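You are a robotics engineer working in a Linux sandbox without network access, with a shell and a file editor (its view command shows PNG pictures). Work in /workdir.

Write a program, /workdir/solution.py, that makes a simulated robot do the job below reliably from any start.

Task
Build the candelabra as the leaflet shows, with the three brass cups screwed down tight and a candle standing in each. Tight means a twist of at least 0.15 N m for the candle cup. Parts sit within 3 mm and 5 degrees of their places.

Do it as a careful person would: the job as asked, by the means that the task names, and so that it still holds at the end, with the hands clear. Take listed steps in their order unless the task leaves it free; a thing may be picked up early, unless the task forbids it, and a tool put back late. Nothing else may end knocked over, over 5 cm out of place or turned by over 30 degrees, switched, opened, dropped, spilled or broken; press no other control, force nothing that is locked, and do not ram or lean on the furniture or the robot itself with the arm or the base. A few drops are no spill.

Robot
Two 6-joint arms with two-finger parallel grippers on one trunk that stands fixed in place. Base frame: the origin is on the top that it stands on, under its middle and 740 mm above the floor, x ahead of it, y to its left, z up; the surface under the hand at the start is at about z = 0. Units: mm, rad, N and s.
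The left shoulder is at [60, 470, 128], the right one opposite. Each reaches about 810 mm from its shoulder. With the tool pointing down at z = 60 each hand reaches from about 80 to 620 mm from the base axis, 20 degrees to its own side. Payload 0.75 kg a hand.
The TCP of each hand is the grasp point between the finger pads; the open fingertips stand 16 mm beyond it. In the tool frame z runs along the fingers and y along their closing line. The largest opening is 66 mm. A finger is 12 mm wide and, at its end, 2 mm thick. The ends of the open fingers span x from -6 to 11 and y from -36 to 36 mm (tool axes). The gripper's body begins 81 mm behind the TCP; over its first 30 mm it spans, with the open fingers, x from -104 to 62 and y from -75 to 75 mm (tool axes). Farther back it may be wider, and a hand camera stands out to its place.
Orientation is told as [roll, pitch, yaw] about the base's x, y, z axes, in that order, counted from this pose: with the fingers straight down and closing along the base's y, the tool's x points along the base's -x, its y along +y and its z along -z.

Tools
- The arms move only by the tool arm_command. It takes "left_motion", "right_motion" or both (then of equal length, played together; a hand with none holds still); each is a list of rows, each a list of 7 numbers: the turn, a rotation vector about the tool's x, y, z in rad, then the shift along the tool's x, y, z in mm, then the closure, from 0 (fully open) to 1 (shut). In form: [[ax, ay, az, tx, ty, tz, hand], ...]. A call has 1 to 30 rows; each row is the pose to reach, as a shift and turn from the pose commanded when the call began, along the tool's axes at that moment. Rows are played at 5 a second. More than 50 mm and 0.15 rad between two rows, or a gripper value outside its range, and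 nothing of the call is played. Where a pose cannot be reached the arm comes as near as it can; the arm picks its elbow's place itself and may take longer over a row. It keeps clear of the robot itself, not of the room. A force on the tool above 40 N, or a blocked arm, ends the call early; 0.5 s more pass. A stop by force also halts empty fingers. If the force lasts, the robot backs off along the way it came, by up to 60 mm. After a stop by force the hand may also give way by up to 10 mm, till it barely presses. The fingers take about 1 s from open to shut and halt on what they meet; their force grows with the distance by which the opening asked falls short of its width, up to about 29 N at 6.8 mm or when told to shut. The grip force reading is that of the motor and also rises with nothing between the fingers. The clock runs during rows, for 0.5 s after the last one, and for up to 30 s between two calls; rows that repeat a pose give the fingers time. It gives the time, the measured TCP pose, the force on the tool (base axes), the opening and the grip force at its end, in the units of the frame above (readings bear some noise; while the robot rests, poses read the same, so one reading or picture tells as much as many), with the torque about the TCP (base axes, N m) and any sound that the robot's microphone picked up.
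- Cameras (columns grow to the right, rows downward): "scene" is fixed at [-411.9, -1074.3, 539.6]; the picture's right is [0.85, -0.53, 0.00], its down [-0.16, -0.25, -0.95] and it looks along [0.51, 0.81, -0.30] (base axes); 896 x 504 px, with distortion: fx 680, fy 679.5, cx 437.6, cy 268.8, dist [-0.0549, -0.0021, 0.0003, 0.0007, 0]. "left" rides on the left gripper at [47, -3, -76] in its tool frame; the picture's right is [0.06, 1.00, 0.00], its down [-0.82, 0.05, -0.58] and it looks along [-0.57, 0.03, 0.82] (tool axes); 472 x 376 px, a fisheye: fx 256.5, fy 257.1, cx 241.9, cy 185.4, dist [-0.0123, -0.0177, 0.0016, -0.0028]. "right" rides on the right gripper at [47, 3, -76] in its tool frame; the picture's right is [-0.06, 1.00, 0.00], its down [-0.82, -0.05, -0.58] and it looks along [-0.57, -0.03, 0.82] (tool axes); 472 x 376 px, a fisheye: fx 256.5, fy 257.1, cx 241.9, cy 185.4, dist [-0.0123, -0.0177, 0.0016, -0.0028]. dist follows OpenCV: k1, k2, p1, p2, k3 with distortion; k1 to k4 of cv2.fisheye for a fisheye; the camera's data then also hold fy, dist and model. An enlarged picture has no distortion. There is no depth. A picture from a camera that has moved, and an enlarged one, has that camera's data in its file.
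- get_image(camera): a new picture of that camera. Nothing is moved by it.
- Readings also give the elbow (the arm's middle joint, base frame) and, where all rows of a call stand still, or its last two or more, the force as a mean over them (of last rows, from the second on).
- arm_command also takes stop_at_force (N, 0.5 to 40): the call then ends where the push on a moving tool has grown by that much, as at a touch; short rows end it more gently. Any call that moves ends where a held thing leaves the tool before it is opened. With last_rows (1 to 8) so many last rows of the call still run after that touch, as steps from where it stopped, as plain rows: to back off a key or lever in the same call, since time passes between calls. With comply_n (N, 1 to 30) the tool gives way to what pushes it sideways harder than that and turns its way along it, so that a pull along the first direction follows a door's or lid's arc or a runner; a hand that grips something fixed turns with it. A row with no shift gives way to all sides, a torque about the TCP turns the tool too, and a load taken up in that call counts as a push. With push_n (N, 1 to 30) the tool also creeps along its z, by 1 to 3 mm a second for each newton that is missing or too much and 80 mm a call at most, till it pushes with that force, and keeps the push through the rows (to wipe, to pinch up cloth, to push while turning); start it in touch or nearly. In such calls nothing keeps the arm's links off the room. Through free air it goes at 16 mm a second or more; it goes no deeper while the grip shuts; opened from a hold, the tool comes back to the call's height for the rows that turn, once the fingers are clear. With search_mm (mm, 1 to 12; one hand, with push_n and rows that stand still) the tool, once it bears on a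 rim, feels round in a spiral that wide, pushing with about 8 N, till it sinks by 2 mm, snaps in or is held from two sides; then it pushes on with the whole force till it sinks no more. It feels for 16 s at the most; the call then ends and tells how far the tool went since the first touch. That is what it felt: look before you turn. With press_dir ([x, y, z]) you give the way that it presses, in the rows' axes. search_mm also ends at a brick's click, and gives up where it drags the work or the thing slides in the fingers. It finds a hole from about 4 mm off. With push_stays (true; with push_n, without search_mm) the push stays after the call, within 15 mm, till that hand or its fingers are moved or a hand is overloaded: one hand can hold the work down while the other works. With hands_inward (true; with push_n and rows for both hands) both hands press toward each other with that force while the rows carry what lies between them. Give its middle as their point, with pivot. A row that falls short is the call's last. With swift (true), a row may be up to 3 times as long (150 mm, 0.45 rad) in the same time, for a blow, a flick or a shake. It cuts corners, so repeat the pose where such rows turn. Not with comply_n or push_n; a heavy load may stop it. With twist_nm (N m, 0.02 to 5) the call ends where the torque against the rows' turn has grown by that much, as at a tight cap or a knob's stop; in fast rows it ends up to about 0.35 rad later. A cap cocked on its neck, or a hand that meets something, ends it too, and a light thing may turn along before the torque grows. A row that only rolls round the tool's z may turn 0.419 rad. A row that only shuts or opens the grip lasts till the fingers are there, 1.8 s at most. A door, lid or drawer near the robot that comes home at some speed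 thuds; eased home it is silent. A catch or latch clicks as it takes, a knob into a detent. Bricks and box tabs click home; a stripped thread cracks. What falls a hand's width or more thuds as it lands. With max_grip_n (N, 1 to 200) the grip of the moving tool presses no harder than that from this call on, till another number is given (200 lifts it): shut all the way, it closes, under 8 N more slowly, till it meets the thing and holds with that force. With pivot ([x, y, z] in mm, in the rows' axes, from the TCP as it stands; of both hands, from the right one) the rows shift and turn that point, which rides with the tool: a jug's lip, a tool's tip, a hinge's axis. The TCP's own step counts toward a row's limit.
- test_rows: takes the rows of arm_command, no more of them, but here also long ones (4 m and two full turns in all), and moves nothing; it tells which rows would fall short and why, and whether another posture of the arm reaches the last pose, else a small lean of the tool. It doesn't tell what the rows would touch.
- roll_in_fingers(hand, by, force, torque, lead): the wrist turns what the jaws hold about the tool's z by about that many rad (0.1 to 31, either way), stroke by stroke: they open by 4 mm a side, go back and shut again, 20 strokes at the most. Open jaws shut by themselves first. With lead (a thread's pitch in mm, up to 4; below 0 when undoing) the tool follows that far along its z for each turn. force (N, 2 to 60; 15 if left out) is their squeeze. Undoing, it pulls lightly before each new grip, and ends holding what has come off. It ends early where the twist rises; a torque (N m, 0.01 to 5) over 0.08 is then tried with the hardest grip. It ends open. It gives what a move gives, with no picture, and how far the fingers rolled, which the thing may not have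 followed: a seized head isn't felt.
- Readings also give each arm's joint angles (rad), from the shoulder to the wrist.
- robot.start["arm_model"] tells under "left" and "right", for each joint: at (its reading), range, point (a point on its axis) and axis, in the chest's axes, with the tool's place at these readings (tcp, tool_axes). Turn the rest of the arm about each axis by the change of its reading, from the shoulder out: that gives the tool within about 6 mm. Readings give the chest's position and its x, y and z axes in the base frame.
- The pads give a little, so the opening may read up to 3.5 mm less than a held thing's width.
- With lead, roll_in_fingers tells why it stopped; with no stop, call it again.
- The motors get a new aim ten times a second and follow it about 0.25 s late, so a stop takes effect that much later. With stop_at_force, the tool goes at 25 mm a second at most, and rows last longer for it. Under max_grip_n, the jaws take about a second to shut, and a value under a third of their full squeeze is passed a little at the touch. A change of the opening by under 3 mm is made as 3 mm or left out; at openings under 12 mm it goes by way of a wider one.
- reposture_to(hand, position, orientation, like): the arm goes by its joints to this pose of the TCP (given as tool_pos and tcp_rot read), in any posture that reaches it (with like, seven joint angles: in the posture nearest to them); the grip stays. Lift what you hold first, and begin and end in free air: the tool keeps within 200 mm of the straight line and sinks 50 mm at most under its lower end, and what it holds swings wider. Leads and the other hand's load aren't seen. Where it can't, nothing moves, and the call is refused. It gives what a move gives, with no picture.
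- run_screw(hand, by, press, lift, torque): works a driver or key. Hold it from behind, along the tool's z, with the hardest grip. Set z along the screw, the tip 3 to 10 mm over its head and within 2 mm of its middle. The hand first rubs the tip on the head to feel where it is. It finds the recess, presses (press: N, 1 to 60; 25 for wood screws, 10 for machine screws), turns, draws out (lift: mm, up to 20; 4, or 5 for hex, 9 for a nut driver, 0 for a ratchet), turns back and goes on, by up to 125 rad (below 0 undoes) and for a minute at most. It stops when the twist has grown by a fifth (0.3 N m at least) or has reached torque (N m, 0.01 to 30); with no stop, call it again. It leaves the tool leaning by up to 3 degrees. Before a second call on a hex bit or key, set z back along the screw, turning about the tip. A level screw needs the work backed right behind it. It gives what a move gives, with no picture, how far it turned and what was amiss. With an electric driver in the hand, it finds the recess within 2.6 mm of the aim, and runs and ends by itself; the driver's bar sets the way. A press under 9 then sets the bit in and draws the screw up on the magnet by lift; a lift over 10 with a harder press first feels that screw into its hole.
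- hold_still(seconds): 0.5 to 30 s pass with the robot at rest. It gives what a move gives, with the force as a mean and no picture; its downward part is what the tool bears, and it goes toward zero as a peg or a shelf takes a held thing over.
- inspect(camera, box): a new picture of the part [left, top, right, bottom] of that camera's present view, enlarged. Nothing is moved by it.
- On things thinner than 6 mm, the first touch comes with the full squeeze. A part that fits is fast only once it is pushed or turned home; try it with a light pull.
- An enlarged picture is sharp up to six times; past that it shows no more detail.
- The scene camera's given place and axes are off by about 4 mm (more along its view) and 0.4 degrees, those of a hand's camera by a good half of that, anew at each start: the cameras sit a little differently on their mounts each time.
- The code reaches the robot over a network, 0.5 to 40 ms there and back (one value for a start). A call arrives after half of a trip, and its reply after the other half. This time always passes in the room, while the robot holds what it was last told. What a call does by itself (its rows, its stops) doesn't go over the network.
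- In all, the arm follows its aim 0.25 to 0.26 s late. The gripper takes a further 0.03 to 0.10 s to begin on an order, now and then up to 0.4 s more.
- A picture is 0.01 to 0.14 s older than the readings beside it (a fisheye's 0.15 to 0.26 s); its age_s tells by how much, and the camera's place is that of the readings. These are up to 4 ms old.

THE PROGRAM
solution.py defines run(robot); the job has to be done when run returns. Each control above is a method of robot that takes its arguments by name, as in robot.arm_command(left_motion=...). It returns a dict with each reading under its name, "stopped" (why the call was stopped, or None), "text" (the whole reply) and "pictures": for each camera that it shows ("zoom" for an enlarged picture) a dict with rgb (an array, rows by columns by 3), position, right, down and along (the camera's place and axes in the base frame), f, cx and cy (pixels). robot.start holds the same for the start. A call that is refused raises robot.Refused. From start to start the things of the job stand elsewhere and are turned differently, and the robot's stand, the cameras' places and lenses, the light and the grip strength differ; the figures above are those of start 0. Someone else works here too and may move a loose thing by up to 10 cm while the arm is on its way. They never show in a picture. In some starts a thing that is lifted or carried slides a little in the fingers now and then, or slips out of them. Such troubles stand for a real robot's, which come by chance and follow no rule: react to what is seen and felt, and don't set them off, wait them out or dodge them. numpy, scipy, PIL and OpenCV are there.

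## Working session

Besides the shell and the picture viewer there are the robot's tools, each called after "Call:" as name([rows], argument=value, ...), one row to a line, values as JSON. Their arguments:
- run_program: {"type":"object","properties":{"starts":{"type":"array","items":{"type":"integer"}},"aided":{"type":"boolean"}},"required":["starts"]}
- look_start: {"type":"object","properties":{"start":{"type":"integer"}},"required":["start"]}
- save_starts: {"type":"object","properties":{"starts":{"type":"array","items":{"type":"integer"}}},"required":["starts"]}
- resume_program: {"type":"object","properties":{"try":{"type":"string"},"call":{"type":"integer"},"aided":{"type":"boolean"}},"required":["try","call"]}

Start 0 reads:
t: 0.0
left_tool_pos: [323.2, 140.9, 219.9]
left_tcp_rot: [0.012, 0.008, -0.005]
left_ft_force: [0.0, -0.4, 0.1]
left_torque: [-0.02, 0.03, 0.02]
left_finger_gap: 65.9
left_grip_force: 0.0
left_joint angles: [0.895, 0.222, 0.0, 1.309, 0.0, 1.625, 0.89]
left_elbow: [137.9, 373.1, 408.0]
right_tool_pos: [326.6, -131.9, 219.3]
right_tcp_rot: [-0.014, 0.01, 0.004]
right_ft_force: [0.3, 0.5, 0.2]
right_torque: [-0.03, 0.01, -0.04]
right_finger_gap: 65.9
right_grip_force: 0.1
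right_joint angles: [0.902, 0.258, 0.0, 1.258, 0.0, 1.642, 0.897]
right_elbow: [142.9, -365.0, 403.0]
chest position: [-0.1, -0.1, 128.1]
chest axes: [[1.0, -0.0004, 0.0], [0.0004, 1.0, 0.0], [0.0, 0.0, 1.0]]
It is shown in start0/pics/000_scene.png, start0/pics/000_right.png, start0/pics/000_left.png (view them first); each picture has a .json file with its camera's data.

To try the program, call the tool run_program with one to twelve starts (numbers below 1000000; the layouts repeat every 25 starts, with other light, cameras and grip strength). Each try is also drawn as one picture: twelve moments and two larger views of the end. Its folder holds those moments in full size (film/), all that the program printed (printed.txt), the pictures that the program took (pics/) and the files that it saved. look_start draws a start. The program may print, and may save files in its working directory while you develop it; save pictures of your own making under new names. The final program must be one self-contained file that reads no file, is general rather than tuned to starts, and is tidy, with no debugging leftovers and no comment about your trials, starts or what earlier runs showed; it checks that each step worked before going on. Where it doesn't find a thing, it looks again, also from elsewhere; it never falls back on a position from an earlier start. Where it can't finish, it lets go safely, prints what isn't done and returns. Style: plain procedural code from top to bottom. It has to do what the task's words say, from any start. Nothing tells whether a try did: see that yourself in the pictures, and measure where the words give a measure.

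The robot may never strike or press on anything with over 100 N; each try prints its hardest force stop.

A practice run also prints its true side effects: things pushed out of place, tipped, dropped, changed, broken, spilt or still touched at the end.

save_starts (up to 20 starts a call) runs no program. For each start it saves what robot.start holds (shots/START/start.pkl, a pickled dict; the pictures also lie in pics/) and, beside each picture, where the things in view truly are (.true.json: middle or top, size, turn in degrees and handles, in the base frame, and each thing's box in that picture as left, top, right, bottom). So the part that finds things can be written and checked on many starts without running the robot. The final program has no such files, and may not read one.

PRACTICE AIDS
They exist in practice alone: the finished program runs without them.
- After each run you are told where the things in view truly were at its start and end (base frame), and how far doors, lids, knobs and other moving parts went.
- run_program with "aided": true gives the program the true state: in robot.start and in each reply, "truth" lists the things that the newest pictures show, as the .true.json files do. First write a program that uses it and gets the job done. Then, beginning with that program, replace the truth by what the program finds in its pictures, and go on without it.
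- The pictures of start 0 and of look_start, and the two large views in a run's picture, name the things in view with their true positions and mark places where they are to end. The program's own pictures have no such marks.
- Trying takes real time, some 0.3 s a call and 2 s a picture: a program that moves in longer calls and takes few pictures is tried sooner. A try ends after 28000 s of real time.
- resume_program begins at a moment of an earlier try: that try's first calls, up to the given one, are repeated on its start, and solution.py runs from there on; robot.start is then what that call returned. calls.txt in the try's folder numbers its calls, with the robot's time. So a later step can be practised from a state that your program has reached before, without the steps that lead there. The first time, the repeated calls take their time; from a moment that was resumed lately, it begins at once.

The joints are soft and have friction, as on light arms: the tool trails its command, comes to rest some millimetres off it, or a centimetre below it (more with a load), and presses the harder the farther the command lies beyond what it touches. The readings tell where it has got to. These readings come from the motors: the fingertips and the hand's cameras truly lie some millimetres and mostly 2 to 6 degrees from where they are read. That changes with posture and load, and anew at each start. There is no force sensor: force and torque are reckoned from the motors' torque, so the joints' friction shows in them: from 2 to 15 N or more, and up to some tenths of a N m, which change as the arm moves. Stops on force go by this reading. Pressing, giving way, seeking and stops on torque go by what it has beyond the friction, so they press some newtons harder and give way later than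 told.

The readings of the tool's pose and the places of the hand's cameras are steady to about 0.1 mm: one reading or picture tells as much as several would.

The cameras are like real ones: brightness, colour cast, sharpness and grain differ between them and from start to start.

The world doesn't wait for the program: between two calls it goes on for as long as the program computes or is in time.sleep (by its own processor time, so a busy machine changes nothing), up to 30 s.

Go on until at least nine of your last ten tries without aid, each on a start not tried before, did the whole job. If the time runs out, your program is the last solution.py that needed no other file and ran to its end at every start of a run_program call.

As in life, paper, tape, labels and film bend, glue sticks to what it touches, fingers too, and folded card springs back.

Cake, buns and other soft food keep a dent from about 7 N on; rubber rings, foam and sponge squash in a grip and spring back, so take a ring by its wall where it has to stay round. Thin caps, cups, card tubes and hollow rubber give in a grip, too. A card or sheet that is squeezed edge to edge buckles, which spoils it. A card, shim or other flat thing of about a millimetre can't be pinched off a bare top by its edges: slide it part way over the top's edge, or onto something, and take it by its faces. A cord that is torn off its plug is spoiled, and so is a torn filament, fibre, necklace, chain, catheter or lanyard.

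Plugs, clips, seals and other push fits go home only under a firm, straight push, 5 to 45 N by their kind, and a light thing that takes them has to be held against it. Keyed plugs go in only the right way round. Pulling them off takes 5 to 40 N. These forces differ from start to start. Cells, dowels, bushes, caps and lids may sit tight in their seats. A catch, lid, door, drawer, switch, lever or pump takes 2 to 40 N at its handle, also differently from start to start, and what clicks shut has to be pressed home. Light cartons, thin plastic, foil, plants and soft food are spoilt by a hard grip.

```bash
cd /workdir; ls -laR . | head -50; cat start0/pics/*.json; nproc; free -g; python3 -V
```

```text
.:
total 16
drwxr-xr-x  4 agent agent 4096 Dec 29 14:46 .
drwxr-xr-x 22 root  root  4096 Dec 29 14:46 ..
drwxr-xr-x  2 agent agent 4096 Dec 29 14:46 pics
drwxr-xr-x  3 agent agent 4096 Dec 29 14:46 start0

./pics:
total 8
drwxr-xr-x 2 agent agent 4096 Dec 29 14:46 .
drwxr-xr-x 4 agent agent 4096 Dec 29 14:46 ..

./start0:
total 12
drwxr-xr-x 3 agent agent 4096 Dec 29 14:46 .
drwxr-xr-x 4 agent agent 4096 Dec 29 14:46 ..
drwxr-xr-x 2 agent agent 4096 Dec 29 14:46 pics

./start0/pics:
total 1100
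drwxr-xr-x 2 agent agent   4096 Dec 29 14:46 .
drwxr-xr-x 3 agent agent   4096 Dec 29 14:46 ..
-rw-r--r-- 1 agent agent    271 Jan  1  1970 000_left.json
-rw-r--r-- 1 agent agent 284439 Jan  1  1970 000_left.png
-rw-r--r-- 1 agent agent    276 Jan  1  1970 000_right.json
-rw-r--r-- 1 agent agent 219118 Jan  1  1970 000_right.png
-rw-r--r-- 1 agent agent    276 Jan  1  1970 000_scene.json
-rw-r--r-- 1 agent agent 596614 Jan  1  1970 000_scene.png
{"position": [277.2, 138.1, 295.6], "right": [-0.0538, 0.9985, 0.0114], "down": [0.8217, 0.0377, 0.5687], "along": [0.5674, 0.04, -0.8225], "f": 256.5, "cx": 241.9, "cy": 185.4, "fy": 257.1, "dist": [-0.0123, -0.0177, 0.0016, -0.0028], "model": "fisheye", "age_s": 0.197}{"position": [280.1, -128.3, 295.6], "right": [0.0565, 0.9983, -0.0142], "down": [0.8228, -0.0385, 0.5671], "along": [0.5655, -0.0437, -0.8236], "f": 256.5, "cx": 241.9, "cy": 185.4, "fy": 257.1, "dist": [-0.0123, -0.0177, 0.0016, -0.0028], "model": "fisheye", "age_s": 0.193}{"position": [-411.9, -1074.3, 539.6], "right": [0.8473, -0.5312, 0.0], "down": [-0.1576, -0.2514, -0.955], "along": [0.5072, 0.8091, -0.2967], "f": 680.0, "cx": 437.6, "cy": 268.8, "fy": 679.5, "dist": [-0.0549, -0.0021, 0.0003, 0.0007, 0], "model": "radial", "age_s": 0.132}2
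               total        used        free      shared  buff/cache   available
Mem:               3           0           3           0           0           3
Swap:              0           0           0
Python 3.13.15
```

View /workdir/start0/pics/000_scene.png

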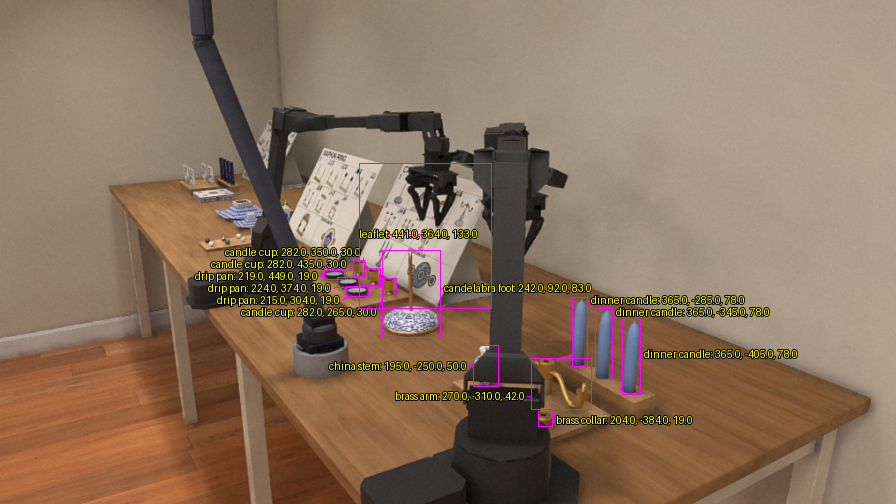

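View /workdir/start0/pics/000_left.png

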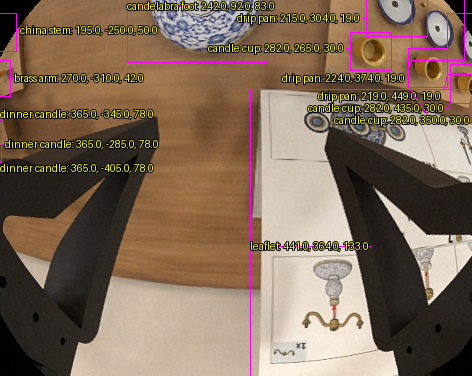

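View /workdir/start0/pics/000_right.png

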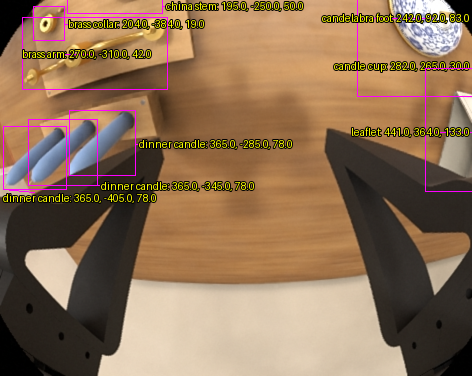

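Call:
save_starts(starts=[0,1,2,3,4,5,6,7,8,9,10,11,12])

```text
shots/0: start.pkl, pics/000_scene.true.json, pics/000_right.true.json, pics/000_left.true.json
shots/1: start.pkl, pics/000_scene.true.json, pics/000_right.true.json, pics/000_left.true.json
shots/2: start.pkl, pics/000_scene.true.json, pics/000_right.true.json, pics/000_left.true.json
shots/3: start.pkl, pics/000_scene.true.json, pics/000_right.true.json, pics/000_left.true.json
shots/4: start.pkl, pics/000_scene.true.json, pics/000_right.true.json, pics/000_left.true.json
shots/5: start.pkl, pics/000_scene.true.json, pics/000_right.true.json, pics/000_left.true.json
shots/6: start.pkl, pics/000_scene.true.json, pics/000_right.true.json, pics/000_left.true.json
shots/7: start.pkl, pics/000_scene.true.json, pics/000_right.true.json, pics/000_left.true.json
shots/8: start.pkl, pics/000_scene.true.json, pics/000_right.true.json, pics/000_left.true.json
shots/9: start.pkl, pics/000_scene.true.json, pics/000_right.true.json, pics/000_left.true.json
shots/10: start.pkl, pics/000_scene.true.json, pics/000_right.true.json, pics/000_left.true.json
shots/11: start.pkl, pics/000_scene.true.json, pics/000_right.true.json, pics/000_left.true.json
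shots/12: start.pkl, pics/000_scene.true.json, pics/000_right.true.json, pics/000_left.true.json
```

Call:
look_start(start=1)

```text
t: 0.0
left_tool_pos: [434.3, 331.5, 219.8]
left_tcp_rot: [0.007, 0.014, -0.002]
left_ft_force: [0.4, -0.6, -0.3]
left_torque: [0.0, 0.04, 0.0]
left_finger_gap: 66.0
left_grip_force: 0.1
left_joint angles: [0.354, 0.143, 0.0, 1.417, -0.002, 1.597, 0.353]
left_elbow: [156.2, 435.0, 416.1]
right_tool_pos: [349.8, -51.5, 218.0]
right_tcp_rot: [-0.016, 0.011, 0.0]
right_ft_force: [-0.7, -0.9, -0.2]
right_torque: [0.02, 0.0, 0.03]
right_finger_gap: 66.0
right_grip_force: 0.1
right_joint angles: [0.965, 0.627, 0.0, 0.668, 0.0, 1.866, 0.963]
right_elbow: [187.2, -286.0, 336.1]
chest position: [0.0, 0.0, 128.0]
chest axes: [[1.0, -0.0004, 0.0], [0.0004, 1.0, 0.0], [0.0, 0.0, 1.0]]
pictures: runs/002_start1/pics/000_scene.png, runs/002_start1/pics/000_right.png, runs/002_start1/pics/000_left.png
```

Call:
save_starts(starts=[13,14,15,16,17,18,19,20,21,22,23,24])

```text
shots/13: start.pkl, pics/000_scene.true.json, pics/000_right.true.json, pics/000_left.true.json
shots/14: start.pkl, pics/000_scene.true.json, pics/000_right.true.json, pics/000_left.true.json
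shots/15: start.pkl, pics/000_scene.true.json, pics/000_right.true.json, pics/000_left.true.json
shots/16: start.pkl, pics/000_scene.true.json, pics/000_right.true.json, pics/000_left.true.json
shots/17: start.pkl, pics/000_scene.true.json, pics/000_right.true.json, pics/000_left.true.json
shots/18: start.pkl, pics/000_scene.true.json, pics/000_right.true.json, pics/000_left.true.json
shots/19: start.pkl, pics/000_scene.true.json, pics/000_right.true.json, pics/000_left.true.json
shots/20: start.pkl, pics/000_scene.true.json, pics/000_right.true.json, pics/000_left.true.json
shots/21: start.pkl, pics/000_scene.true.json, pics/000_right.true.json, pics/000_left.true.json
shots/22: start.pkl, pics/000_scene.true.json, pics/000_right.true.json, pics/000_left.true.json
shots/23: start.pkl, pics/000_scene.true.json, pics/000_right.true.json, pics/000_left.true.json
shots/24: start.pkl, pics/000_scene.true.json, pics/000_right.true.json, pics/000_left.true.json
```

```bash
cd /workdir; ls shots/0 shots/0/pics; cat shots/0/pics/000_scene.true.json; echo; python3 -c "
import pickle
s=pickle.load(open('shots/0/start.pkl','rb'))
for k,v in s.items():
    if k=='pictures':
        for c,p in v.items(): print(c,{a:(b if a!='rgb' else b.shape) for a,b in p.items()})
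    else: print(k,repr(v))
"; pip list 2>/dev/null
```

```text
shots/0:
pics
start.pkl

shots/0/pics:
000_left.json
000_left.png
000_left.true.json
000_right.json
000_right.png
000_right.true.json
000_scene.json
000_scene.png
000_scene.true.json
{"time_s": 0.0, "things": [{"name": "candelabra foot", "centre": [242.0, 92.0, 83.0], "size": [124.0, 124.0, 166.0], "yaw": -114.0, "tilt": 0, "foot_top_z": [0.0, 166.0], "box": [382, 250, 440, 337]}, {"name": "china stem", "centre": [195.0, -250.0, 50.0], "size": [52.0, 49.0, 75.0], "yaw": 180.0, "tilt": 0, "foot_top_z": [12.0, 87.0], "box": [473, 345, 498, 386]}, {"name": "brass collar", "centre": [204.0, -384.0, 19.0], "size": [28.0, 28.0, 14.0], "yaw": -177.0, "tilt": 0, "foot_top_z": [12.0, 26.0], "box": [538, 411, 552, 426]}, {"name": "brass arm", "centre": [270.0, -310.0, 42.0], "size": [202.0, 26.0, 56.0], "yaw": -90.0, "tilt": 0, "foot_top_z": [14.0, 70.0], "box": [531, 358, 591, 409]}, {"name": "drip pan", "centre": [219.0, 449.0, 19.0], "size": [52.0, 52.0, 13.0], "yaw": -179.0, "tilt": 1, "foot_top_z": [12.0, 26.0], "box": [324, 270, 345, 279]}, {"name": "dinner candle", "centre": [365.0, -285.0, 78.0], "size": [21.0, 21.0, 140.0], "yaw": 180.0, "tilt": 0, "foot_top_z": [8.0, 148.0], "box": [572, 297, 587, 366]}, {"name": "drip pan", "centre": [224.0, 374.0, 19.0], "size": [52.0, 52.0, 13.0], "yaw": 176.0, "tilt": 0, "foot_top_z": [12.0, 25.0], "box": [337, 277, 359, 287]}, {"name": "dinner candle", "centre": [365.0, -345.0, 78.0], "size": [21.0, 21.0, 140.0], "yaw": 180.0, "tilt": 0, "foot_top_z": [8.0, 148.0], "box": [595, 308, 612, 379]}, {"name": "drip pan", "centre": [215.0, 304.0, 19.0], "size": [52.0, 52.0, 13.0], "yaw": 178.0, "tilt": 0, "foot_top_z": [12.0, 25.0], "box": [346, 286, 368, 296]}, {"name": "dinner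 candle", "centre": [365.0, -405.0, 78.0], "size": [21.0, 21.0, 140.0], "yaw": 180.0, "tilt": 0, "foot_top_z": [8.0, 148.0], "box": [622, 319, 640, 394]}, {"name": "candle cup", "centre": [282.0, 435.0, 30.0], "size": [30.0, 30.0, 36.0], "yaw": 180.0, "tilt": 0, "foot_top_z": [12.0, 48.0], "box": [353, 260, 364, 276]}, {"name": "candle cup", "centre": [282.0, 350.0, 30.0], "size": [30.0, 30.0, 36.0], "yaw": 180.0, "tilt": 0, "foot_top_z": [12.0, 48.0], "box": [367, 268, 380, 286]}, {"name": "candle cup", "centre": [282.0, 265.0, 30.0], "size": [30.0, 30.0, 36.0], "yaw": 180.0, "tilt": 0, "foot_top_z": [12.0, 48.0], "box": [383, 278, 396, 295]}, {"name": "leaflet", "centre": [441.0, 364.0, 133.0], "size": [420.0, 193.0, 265.0], "yaw": -90.0, "tilt": 0, "foot_top_z": [0.0, 265.0], "box": [359, 163, 491, 308]}]}
stopped None
text 't: 0.0\nleft_tool_pos: [323.2, 140.9, 219.9]\nleft_tcp_rot: [0.012, 0.008, -0.005]\nleft_ft_force: [0.0, -0.4, 0.1]\nleft_torque: [-0.02, 0.03, 0.02]\nleft_finger_gap: 65.9\nleft_grip_force: 0.0\nleft_joint angles: [0.895, 0.222, 0.0, 1.309, 0.0, 1.625, 0.89]\nleft_elbow: [137.9, 373.1, 408.0]\nright_tool_pos: [326.6, -131.9, 219.3]\nright_tcp_rot: [-0.014, 0.01, 0.004]\nright_ft_force: [0.3, 0.5, 0.2]\nright_torque: [-0.03, 0.01, -0.04]\nright_finger_gap: 65.9\nright_grip_force: 0.1\nright_joint angles: [0.902, 0.258, 0.0, 1.258, 0.0, 1.642, 0.897]\nright_elbow: [142.9, -365.0, 403.0]\nchest position: [-0.1, -0.1, 128.1]\nchest axes: [[1.0, -0.0004, 0.0], [0.0004, 1.0, 0.0], [0.0, 0.0, 1.0]]'
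t 0.0
left_tool_pos [323.2, 140.9, 219.9]
left_tcp_rot [0.012, 0.008, -0.005]
left_ft_force [0.0, -0.4, 0.1]
left_torque [-0.02, 0.03, 0.02]
left_finger_gap 65.9
left_grip_force 0.0
left_joint angles [0.895, 0.222, 0.0, 1.309, 0.0, 1.625, 0.89]
left_elbow [137.9, 373.1, 408.0]
right_tool_pos [326.6, -131.9, 219.3]
right_tcp_rot [-0.014, 0.01, 0.004]
right_ft_force [0.3, 0.5, 0.2]
right_torque [-0.03, 0.01, -0.04]
right_finger_gap 65.9
right_grip_force 0.1
right_joint angles [0.902, 0.258, 0.0, 1.258, 0.0, 1.642, 0.897]
right_elbow [142.9, -365.0, 403.0]
chest position [-0.1, -0.1, 128.1]
chest axes [[1.0, -0.0004, 0.0], [0.0004, 1.0, 0.0], [0.0, 0.0, 1.0]]
scene {'position': array([ -411.9, -1074.3,   539.6]), 'right': array([ 0.8473, -0.5312,  0.    ]), 'down': array([-0.1576, -0.2514, -0.955 ]), 'along': array([ 0.5072,  0.8091, -0.2967]), 'f': 680.0, 'cx': 437.6, 'cy': 268.8, 'fy': 679.5, 'dist': array([-0.0549, -0.0021,  0.0003,  0.0007,  0.    ]), 'model': 'radial', 'age_s': 0.132, 'rgb': (504, 896, 3)}
right {'position': array([ 280.1, -128.3,  295.6]), 'right': array([ 0.0565,  0.9983, -0.0142]), 'down': array([ 0.8228, -0.0385,  0.5671]), 'along': array([ 0.5655, -0.0437, -0.8236]), 'f': 256.5, 'cx': 241.9, 'cy': 185.4, 'fy': 257.1, 'dist': array([-0.0123, -0.0177,  0.0016, -0.0028]), 'model': 'fisheye', 'age_s': 0.193, 'rgb': (376, 472, 3)}
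left {'position': array([277.2, 138.1, 295.6]), 'right': array([-0.0538,  0.9985,  0.0114]), 'down': array([0.8217, 0.0377, 0.5687]), 'along': array([ 0.5674,  0.04  , -0.8225]), 'f': 256.5, 'cx': 241.9, 'cy': 185.4, 'fy': 257.1, 'dist': array([-0.0123, -0.0177,  0.0016, -0.0028]), 'model': 'fisheye', 'age_s': 0.197, 'rgb': (376, 472, 3)}
arm_model {'left': {'at': [0.8957, 0.22218, 0.0, 1.30812, -0.00017, 1.6256, 0.88994], 'range': [[-3.05433, 3.05433], [-1.81514, 1.22173], [0.0, 0.0], [0.03491, 3.10669], [-3.05433, 3.05433], [-1.8326, 2.19911], [-3.05433, 3.05433]], 'point': [[60.0, 470.0, -48.0], [60.0, 470.0, 0.0], [60.0, 470.0, 0.0], [137.6, 373.1, 279.5], [262.5, 217.1, 287.6], [325.0, 139.1, 291.7], [324.0, 140.2, 186.9]], 'axis': [[0.0, 0.0, -1.0], [0.7806, 0.625, 0.0], [0.0, 0.0, 0.0], [0.7806, 0.625, 0.0], [-0.6245, 0.78, -0.0404], [0.7806, 0.625, 0.0002], [0.0088, -0.0114, 0.9999]], 'slides': [False, False, False, False, False, False, False], 'tcp': [323.3, 141.3, 91.9], 'tool_axes': [[-1.0, 0.0049, 0.0081], [0.005, 0.9999, 0.0114], [-0.008, 0.0114, -0.9999]]}, 'right': {'at': [0.90268, 0.25901, 0.0, 1.25768, 0.00052, 1.64218, 0.8978], 'range': [[-3.05433, 3.05433], [-1.81514, 1.22173], [0.0, 0.0], [0.03491, 3.10669], [-3.05433, 3.05433], [-1.8326, 2.19911], [-3.05433, 3.05433]], 'point': [[60.0, -470.0, -48.0], [60.0, -470.0, 0.0], [60.0, -470.0, 0.0], [143.3, -364.5, 274.8], [267.0, -207.7, 285.6], [328.8, -129.3, 291.0], [327.7, -130.7, 186.2]], 'axis': [[0.0, 0.0, 1.0], [-0.785, 0.6195, 0.0], [0.0, 0.0, 0.0], [-0.785, 0.6195, 0.0], [0.6186, 0.7839, 0.054], [-0.785, 0.6194, 0.0005], [-0.0112, -0.0133, -0.9999]], 'slides': [False, False, False, False, False, False, False], 'tcp': [326.7, -132.0, 91.3], 'tool_axes': [[-0.9999, -0.0041, 0.0104], [-0.0042, 0.9999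, -0.0133], [-0.0104, -0.0133, -0.9999]]}}
```

View /workdir/runs/002_start1/pics/000_scene.png

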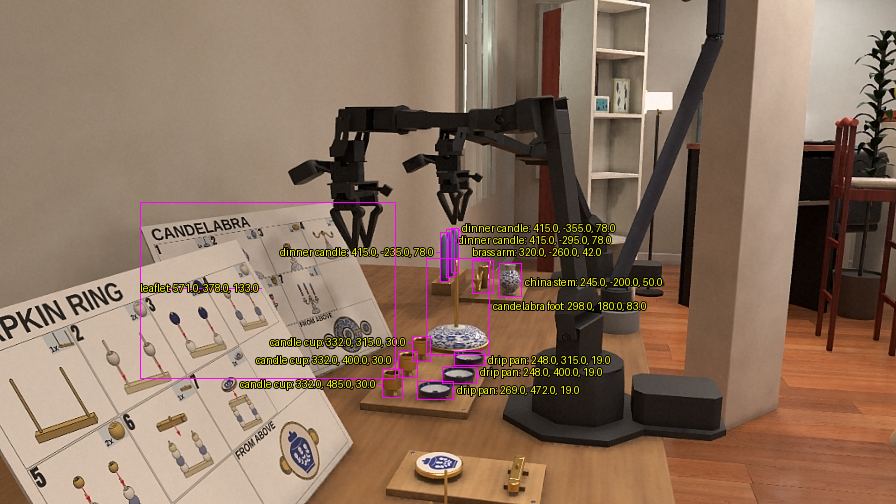

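```bash
cd /workdir; mkdir -p dev; cat > dev/tab.py <<'E'
import json,pickle,numpy as np
for s in range(25):
    st=pickle.load(open(f'shots/{s}/start.pkl','rb'))
    th={}
    for c in ['scene','left','right']:
        for t in json.load(open(f'shots/{s}/pics/000_{c}.true.json'))['things']:
            th[(t['name'],tuple(t['centre']))]=t
    print('==',s,'L',st['left_tool_pos'],'R',st['right_tool_pos'],'cam',st['scene']['position'],st['scene']['f'],st['scene']['rgb'].shape,st['left']['f'],st['left']['rgb'].shape, st['arm_model']['left']['point'][1],st['arm_model']['right']['point'][1])
    d={}
    for (n,c),t in sorted(th.items()):
        d.setdefault(n,[]).append(t)
    for n,l in d.items():
        print('   ',n,l[0]['size'],' '.join(f"({t['centre'][0]:.0f},{t['centre'][1]:.0f},{t['centre'][2]:.0f}|{t['yaw']:.0f})" for t in l))
E
python3 dev/tab.py | head -130
python3 - <<'E'
from PIL import Image
for k in range(0,25,6):
    W=Image.new('RGB',(896*2,504*3))
    for i in range(6):
        if k+i<25:
            im=Image.open(f'/workdir/shots/{k+i}/pics/000_scene.png')
            W.paste(im,((i%2)*896,(i//2)*504))
    W.save(f'/workdir/dev/m{k}.png')
E
```

```text
Traceback (most recent call last):
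  File "/workdir/dev/tab.py", line 8, in <module>
    print('==',s,'L',st['left_tool_pos'],'R',st['right_tool_pos'],'cam',st['scene']['position'],st['scene']['f'],st['scene']['rgb'].shape,st['left']['f'],st['left']['rgb'].shape, st['arm_model']['left']['point'][1],st['arm_model']['right']['point'][1])
                                                                        ~~^^^^^^^^^
KeyError: 'scene'
```

```bash
cd /workdir; sed -i "s/st\['scene'\]/st['pictures']['scene']/g; s/st\['left'\]/st['pictures']['left']/g" dev/tab.py; python3 dev/tab.py > dev/tab.txt; grep == dev/tab.txt; head -60 dev/tab.txt | grep -v ==
```

```text
== 0 L [323.2, 140.9, 219.9] R [326.6, -131.9, 219.3] cam [ -411.9 -1074.3   539.6] 680.0 (504, 896, 3) 256.5 (376, 472, 3) [60.0, 470.0, 0.0] [60.0, -470.0, 0.0]
== 1 L [434.3, 331.5, 219.8] R [349.8, -51.5, 218.0] cam [  49.9 1403.6  391.6] 680.0 (504, 896, 3) 256.5 (376, 472, 3) [60.0, 470.0, 0.0] [60.0, -470.0, 0.0]
== 2 L [326.0, 134.6, 219.5] R [328.8, -127.9, 267.5] cam [-376.1  726.4  562.6] 680.0 (504, 896, 3) 256.5 (376, 472, 3) [60.0, 470.0, 0.0] [60.0, -470.0, 0.0]
== 3 L [309.9, 169.9, 287.1] R [319.6, -149.5, 273.5] cam [ 132.2 -941.3  414.8] 680.0 (504, 896, 3) 256.5 (376, 472, 3) [60.0, 470.0, 0.0] [60.0, -470.0, 0.0]
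== 4 L [325.8, 262.6, 293.2] R [340.4, -92.4, 218.9] cam [-228.1  859.3  551.1] 646.7 (504, 896, 3) 256.5 (376, 472, 3) [60.0, 470.0, 0.0] [60.0, -470.0, 0.0]
== 5 L [289.5, 202.5, 306.9] R [348.4, -54.8, 218.1] cam [-457.5 -952.8  722.9] 680.0 (504, 896, 3) 256.5 (376, 472, 3) [60.0, 470.0, 0.0] [60.0, -470.0, 0.0]
== 6 L [310.7, 168.5, 247.9] R [336.4, -107.1, 243.8] cam [227.5 986.5 407.7] 658.0 (504, 896, 3) 256.5 (376, 472, 3) [60.0, 470.0, 0.0] [60.0, -470.0, 0.0]
== 7 L [329.8, 124.0, 219.7] R [329.4, -127.0, 256.3] cam [  53.6 -926.7  371.1] 680.0 (504, 896, 3) 256.5 (376, 472, 3) [60.0, 470.0, 0.0] [60.0, -470.0, 0.0]
== 8 L [364.8, 201.9, 219.7] R [340.8, -91.2, 218.3] cam [ 159.  1339.2  679.9] 680.0 (504, 896, 3) 256.5 (376, 472, 3) [60.0, 470.0, 0.0] [60.0, -470.0, 0.0]
== 9 L [320.7, 148.6, 276.2] R [339.9, -94.4, 218.7] cam [  73.  -844.4  468.3] 680.0 (504, 896, 3) 256.5 (376, 472, 3) [60.0, 470.0, 0.0] [60.0, -470.0, 0.0]
== 10 L [324.4, 137.7, 219.7] R [316.7, -154.1, 219.7] cam [  59.  1319.8  642. ] 680.0 (504, 896, 3) 256.5 (376, 472, 3) [60.0, 470.0, 0.0] [60.0, -470.0, 0.0]
== 11 L [344.8, 235.6, 220.4] R [287.2, -30.4, 266.5] cam [  71.2 1028.9  487.6] 672.1 (504, 896, 3) 256.5 (376, 472, 3) [60.0, 470.0, 0.0] [60.0, -470.0, 0.0]
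== 12 L [373.4, 185.3, 219.7] R [317.4, -152.9, 220.0] cam [  233.3 -1268.9   595.2] 680.0 (504, 896, 3) 256.5 (376, 472, 3) [60.0, 470.0, 0.0] [60.0, -470.0, 0.0]
== 13 L [312.7, 164.6, 274.1] R [323.4, -140.6, 219.9] cam [ 77.1 910.8 443.9] 636.6 (504, 896, 3) 256.5 (376, 472, 3) [60.0, 470.0, 0.0] [60.0, -470.0, 0.0]
== 14 L [302.8, 183.8, 246.3] R [280.4, -68.0, 246.0] cam [ -8.  941.2 539.7] 651.8 (504, 896, 3) 256.5 (376, 472, 3) [60.0, 470.0, 0.0] [60.0, -470.0, 0.0]
== 15 L [304.1, 180.1, 281.5] R [331.0, -121.4, 254.9] cam [ 107.4 -922.6  334.3] 680.0 (504, 896, 3) 256.5 (376, 472, 3) [60.0, 470.0, 0.0] [60.0, -470.0, 0.0]
== 16 L [318.8, 271.1, 272.8] R [287.8, -11.6, 218.1] cam [ 212.6 1022.6  401.1] 644.5 (504, 896, 3) 256.5 (376, 472, 3) [60.0, 470.0, 0.0] [60.0, -470.0, 0.0]
== 17 L [412.4, 303.6, 220.1] R [338.3, -99.0, 219.1] cam [   1.4 1363.1  574.4] 680.0 (504, 896, 3) 256.5 (376, 472, 3) [60.0, 470.0, 0.0] [60.0, -470.0, 0.0]
== 18 L [348.2, 231.1, 249.3] R [343.7, -77.3, 218.5] cam [   71.5 -1649.8   538.8] 680.0 (504, 896, 3) 256.5 (376, 472, 3) [60.0, 470.0, 0.0] [60.0, -470.0, 0.0]
== 19 L [275.3, 223.0, 301.8] R [346.8, -65.3, 218.2] cam [211.5 998.3 467.1] 634.7 (504, 896, 3) 256.5 (376, 472, 3) [60.0, 470.0, 0.0] [60.0, -470.0, 0.0]
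== 20 L [276.1, 221.6, 327.6] R [350.6, -41.8, 218.6] cam [ 130.6 1017.2  550. ] 670.9 (504, 896, 3) 256.5 (376, 472, 3) [60.0, 470.0, 0.0] [60.0, -470.0, 0.0]
== 21 L [371.4, 188.9, 219.8] R [338.6, -98.4, 218.6] cam [-131.7 1205.6  425.6] 680.0 (504, 896, 3) 256.5 (376, 472, 3) [60.0, 470.0, 0.0] [60.0, -470.0, 0.0]
== 22 L [299.5, 188.1, 294.8] R [329.6, -127.0, 219.4] cam [-387.5  577.5  553.6] 680.0 (504, 896, 3) 256.5 (376, 472, 3) [60.0, 470.0, 0.0] [60.0, -470.0, 0.0]
== 23 L [323.9, 264.0, 260.7] R [286.0, -37.1, 218.4] cam [-45.3 951.  416.4] 664.6 (504, 896, 3) 256.5 (376, 472, 3) [60.0, 470.0, 0.0] [60.0, -470.0, 0.0]
== 24 L [352.7, 223.6, 247.4] R [349.7, -48.9, 218.1] cam [-428.  -584.4  467.8] 680.0 (504, 896, 3) 256.5 (376, 472, 3) [60.0, 470.0, 0.0] [60.0, -470.0, 0.0]
    brass arm [202.0, 26.0, 56.0] (270,-310,42|-90)
    brass collar [28.0, 28.0, 14.0] (204,-384,19|-177)
    candelabra foot [124.0, 124.0, 166.0] (242,92,83|-114)
    candle cup [30.0, 30.0, 36.0] (282,265,30|180) (282,350,30|180) (282,435,30|180)
    china stem [52.0, 49.0, 75.0] (195,-250,50|180)
    dinner candle [21.0, 21.0, 140.0] (365,-405,78|180) (365,-345,78|180) (365,-285,78|180)
    drip pan [52.0, 52.0, 13.0] (215,304,19|178) (219,449,19|-179) (224,374,19|176)
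    leaflet [420.0, 193.0, 265.0] (441,364,133|-90)
    brass arm [202.0, 26.0, 56.0] (320,-260,42|-90)
    brass collar [28.0, 28.0, 14.0] (261,-255,19|-178)
    candelabra foot [124.0, 124.0, 166.0] (298,180,83|-75)
    candle cup [30.0, 30.0, 36.0] (332,315,30|180) (332,400,30|180) (332,485,30|180)
    china stem [52.0, 49.0, 75.0] (245,-200,50|180)
    dinner candle [21.0, 21.0, 140.0] (415,-355,78|180) (415,-295,78|180) (415,-235,78|180)
    drip pan [52.0, 52.0, 13.0] (248,315,19|180) (248,400,19|180) (269,472,19|-174)
    leaflet [420.0, 193.0, 265.0] (571,378,133|-109)
    brass arm [202.0, 26.0, 56.0] (320,-310,42|-90)
    brass collar [28.0, 28.0, 14.0] (267,-345,19|-164)
    candelabra foot [124.0, 124.0, 166.0] (281,79,83|-75)
    candle cup [30.0, 30.0, 36.0] (332,265,30|180) (332,350,30|180) (332,435,30|180)
    china stem [52.0, 49.0, 75.0] (245,-250,50|180)
    dinner candle [21.0, 21.0, 140.0] (415,-405,78|180) (415,-345,78|180) (415,-285,78|180)
    drip pan [52.0, 52.0, 13.0] (248,350,19|180) (248,435,19|180) (275,271,19|-178)
    leaflet [420.0, 193.0, 265.0] (662,374,133|-89)
    brass arm [202.0, 26.0, 56.0] (320,-310,42|-90)
    brass collar [28.0, 28.0, 14.0] (264,-322,19|175)
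    candelabra foot [124.0, 124.0, 166.0] (268,102,83|-89)
    candle cup [30.0, 30.0, 36.0] (332,265,30|180) (332,350,30|180) (332,435,30|180)
    china stem [52.0, 49.0, 75.0] (245,-250,50|180)
    dinner candle [21.0, 21.0, 140.0] (415,-405,78|180) (415,-345,78|180) (415,-285,78|180)
    drip pan [52.0, 52.0, 13.0] (248,265,19|180) (248,350,19|180) (248,435,19|180)
    leaflet [420.0, 193.0, 265.0] (588,347,133|-75)
    brass arm [202.0, 26.0, 56.0] (270,-260,42|-90)
    brass collar [28.0, 28.0, 14.0] (217,-344,19|179)
    candelabra foot [124.0, 124.0, 166.0] (238,123,83|-95)
    candle cup [30.0, 30.0, 36.0] (282,315,30|180) (282,400,30|180) (282,485,30|180)
    china stem [52.0, 49.0, 75.0] (195,-200,50|180)
    dinner candle [21.0, 21.0, 140.0] (365,-355,78|180) (365,-295,78|180) (365,-235,78|180)
    drip pan [52.0, 52.0, 13.0] (198,315,19|180) (198,400,19|180) (224,482,19|175)
    leaflet [420.0, 193.0, 265.0] (444,337,133|-93)
    brass arm [202.0, 26.0, 56.0] (270,-260,42|-90)
    brass collar [28.0, 28.0, 14.0] (193,-282,19|178)
    candelabra foot [124.0, 124.0, 166.0] (242,139,83|-84)
    candle cup [30.0, 30.0, 36.0] (282,315,30|180) (282,400,30|180) (282,485,30|180)
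    china stem [52.0, 49.0, 75.0] (195,-200,50|180)
    dinner candle [21.0, 21.0, 140.0] (365,-355,78|180) (365,-295,78|180) (365,-235,78|180)
    drip pan [52.0, 52.0, 13.0] (198,315,19|180) (198,400,19|180) (198,485,19|180)
    leaflet [420.0, 193.0, 265.0] (510,407,133|-91)
    brass arm [202.0, 26.0, 56.0] (320,-310,42|-90)
    brass collar [28.0, 28.0, 14.0] (275,-328,19|174)
    candelabra foot [124.0, 124.0, 166.0] (246,92,83|-109)
    candle cup [30.0, 30.0, 36.0] (332,265,30|180) (332,350,30|180) (332,435,30|180)
    china stem [52.0, 49.0, 75.0] (245,-250,50|180)
```

View /workdir/dev/m0.png

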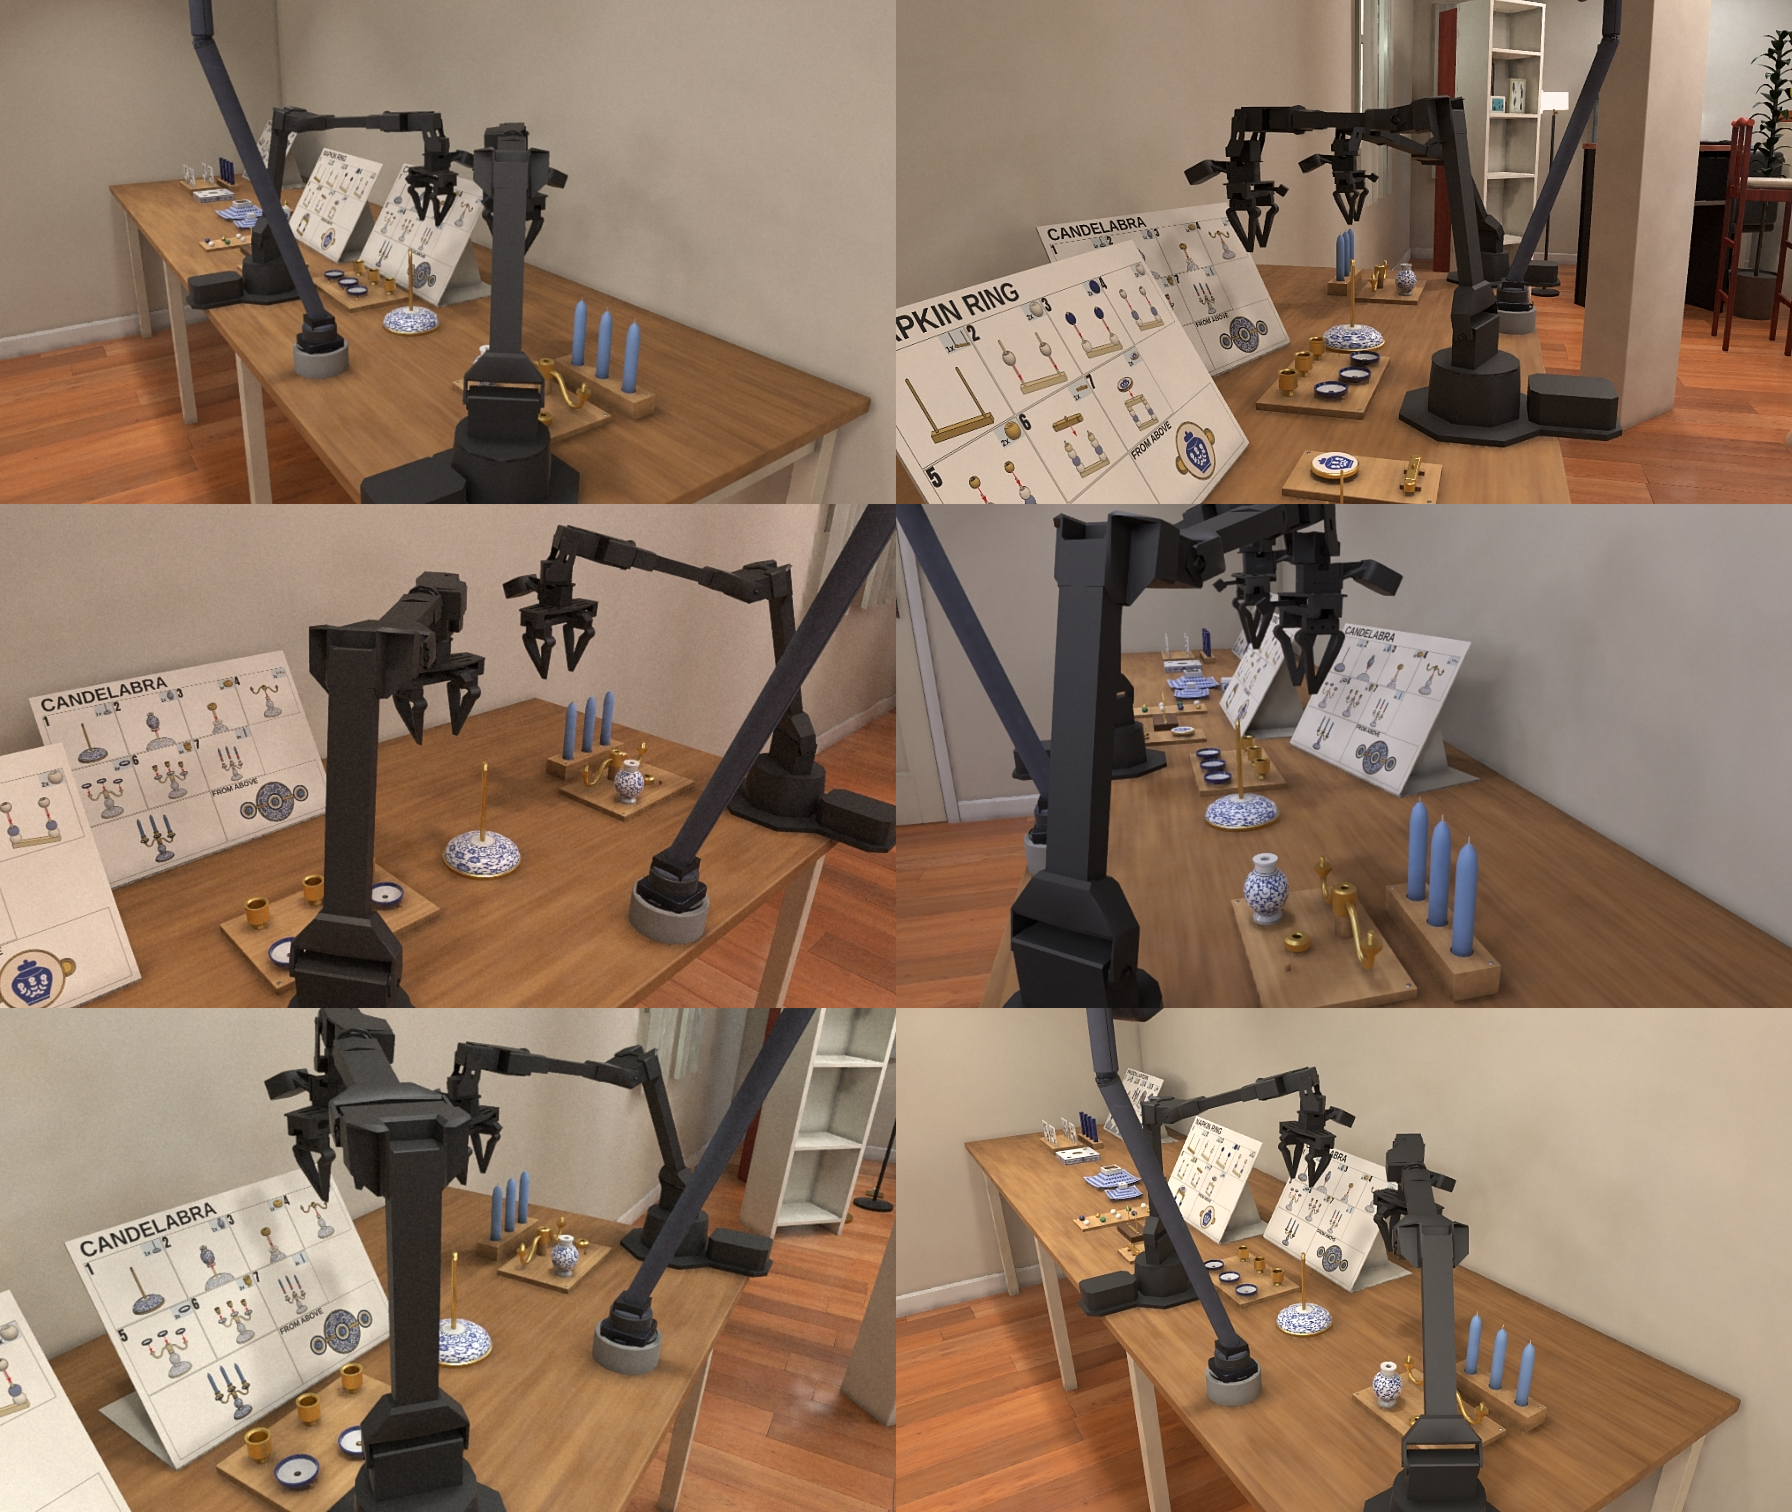

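```bash
cd /workdir; python3 - <<'E'
import json
for s in range(25):
    th={}
    for c in ['scene','left','right']:
        for t in json.load(open(f'shots/{s}/pics/000_{c}.true.json'))['things']:
            th[(t['name'],tuple(t['centre']))]=t
    d={}
    for (n,c),t in sorted(th.items()):
        d.setdefault(n,[]).append(t)
    o=''
    for n in ['candelabra foot','leaflet','brass arm','brass collar','china stem','drip pan']:
        o+=n.split()[-1]+' '+' '.join(f"{t['centre'][0]:.0f},{t['centre'][1]:.0f}"+(f"|{t['yaw']:.0f}" if n in('candelabra foot','leaflet','brass arm') else '') for t in d.get(n,[]))+'  '
    print(s,o, set(d)-{'candelabra foot','leaflet','brass arm','brass collar','china stem','drip pan','candle cup','dinner candle'})
E
cat > solution.py <<'E'
def run(robot):
    tr = robot.start['truth']
    print(tr)
    for b in ([30,140,330,385],[30,160,180,280],[130,150,300,270],[40,230,200,340],[180,230,330,340],[430,250,540,380],[550,180,700,320],[220,360,440,500]):
        r = robot.inspect(camera='scene', box=b)
        print({k:(v if k!='rgb' else v.shape) for k,v in r['pictures']['zoom'].items()})
    print(r.keys())
    print([m for m in dir(robot) if not m.startswith('_')])
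E
```

```text
0 foot 242,92|-114  leaflet 441,364|-90  arm 270,-310|-90  collar 204,-384  stem 195,-250  pan 215,304 219,449 224,374   set()
1 foot 298,180|-75  leaflet 571,378|-109  arm 320,-260|-90  collar 261,-255  stem 245,-200  pan 248,315 248,400 269,472   set()
2 foot 281,79|-75  leaflet 662,374|-89  arm 320,-310|-90  collar 267,-345  stem 245,-250  pan 248,350 248,435 275,271   set()
3 foot 268,102|-89  leaflet 588,347|-75  arm 320,-310|-90  collar 264,-322  stem 245,-250  pan 248,265 248,350 248,435   set()
4 foot 238,123|-95  leaflet 444,337|-93  arm 270,-260|-90  collar 217,-344  stem 195,-200  pan 198,315 198,400 224,482   set()
5 foot 242,139|-84  leaflet 510,407|-91  arm 270,-260|-90  collar 193,-282  stem 195,-200  pan 198,315 198,400 198,485   set()
6 foot 246,92|-109  leaflet 655,305|-93  arm 320,-310|-90  collar 275,-328  stem 245,-250  pan 248,350 248,435 273,266   set()
7 foot 259,96|-105  leaflet 597,341|-80  arm 320,-310|-90  collar 253,-335  stem 245,-250  pan 248,265 248,350 272,440   set()
8 foot 314,151|-119  leaflet 617,386|-100  arm 320,-260|-90  collar 267,-316  stem 245,-200  pan 248,315 270,472 272,384   set()
9 foot 276,135|-90  leaflet 622,244|-86  arm 320,-310|-90  collar 258,-346  stem 245,-250  pan 248,350 248,435 273,259   set()
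10 foot 300,95|-95  leaflet 647,382|-90  arm 320,-310|-90  collar 252,-307  stem 245,-250  pan 248,265 248,435 275,343   set()
11 foot 244,145|-66  leaflet 543,374|-107  arm 270,-260|-90  collar 225,-277  stem 195,-200  pan 198,315 198,400 198,485   set()
12 foot 319,92|-108  leaflet 616,345|-71  arm 320,-310|-90  collar 249,-310  stem 245,-250  pan 248,265 248,350 248,435   set()
13 foot 284,79|-64  leaflet 612,296|-84  arm 320,-310|-90  collar 257,-321  stem 245,-250  pan 248,350 271,258 275,433   set()
14 foot 319,138|-58  leaflet 593,368|-88  arm 320,-260|-90  collar 242,-327  stem 245,-200  pan 248,400 248,483 267,330   set()
15 foot 306,102|-94  leaflet 615,222|-74  arm 320,-310|-90  collar 267,-390  stem 245,-250  pan 248,265 248,350 248,435   set()
16 foot 192,183|-103  leaflet 475,351|-103  arm 270,-260|-90  collar 197,-263  stem 195,-200  pan 198,313 198,400 198,485   set()
17 foot 207,119|-96  leaflet 559,374|-106  arm 270,-260|-90  collar 211,-328  stem 195,-200  pan 198,315 198,400 198,485   set()
18 foot 245,116|-85  leaflet 610,294|-75  arm 320,-310|-90  collar 266,-315  stem 245,-250  pan 264,373 270,294 270,446   set()
19 foot 224,141|-126  leaflet 484,345|-105  arm 270,-260|-90  collar 214,-325  stem 195,-200  pan 198,315 198,485 222,383   set()
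20 foot 209,135|-84  leaflet 540,376|-108  arm 270,-260|-90  collar 225,-299  stem 195,-200  pan 198,315 198,400 221,469   set()
21 foot 243,82|-87  leaflet 642,240|-86  arm 320,-310|-90  collar 257,-378  stem 245,-250  pan 248,265 248,435 271,362   set()
22 foot 225,110|-69  leaflet 599,296|-76  arm 320,-310|-90  collar 274,-376  stem 245,-250  pan 248,265 248,350 248,435   set()
23 foot 262,125|-85  leaflet 559,385|-80  arm 320,-260|-90  collar 265,-258  stem 245,-200  pan 248,400 248,485 273,311   set()
24 foot 239,133|-85  leaflet 573,386|-99  arm 320,-260|-90  collar 248,-269  stem 245,-200  pan 248,485 271,338 272,413   set()
```

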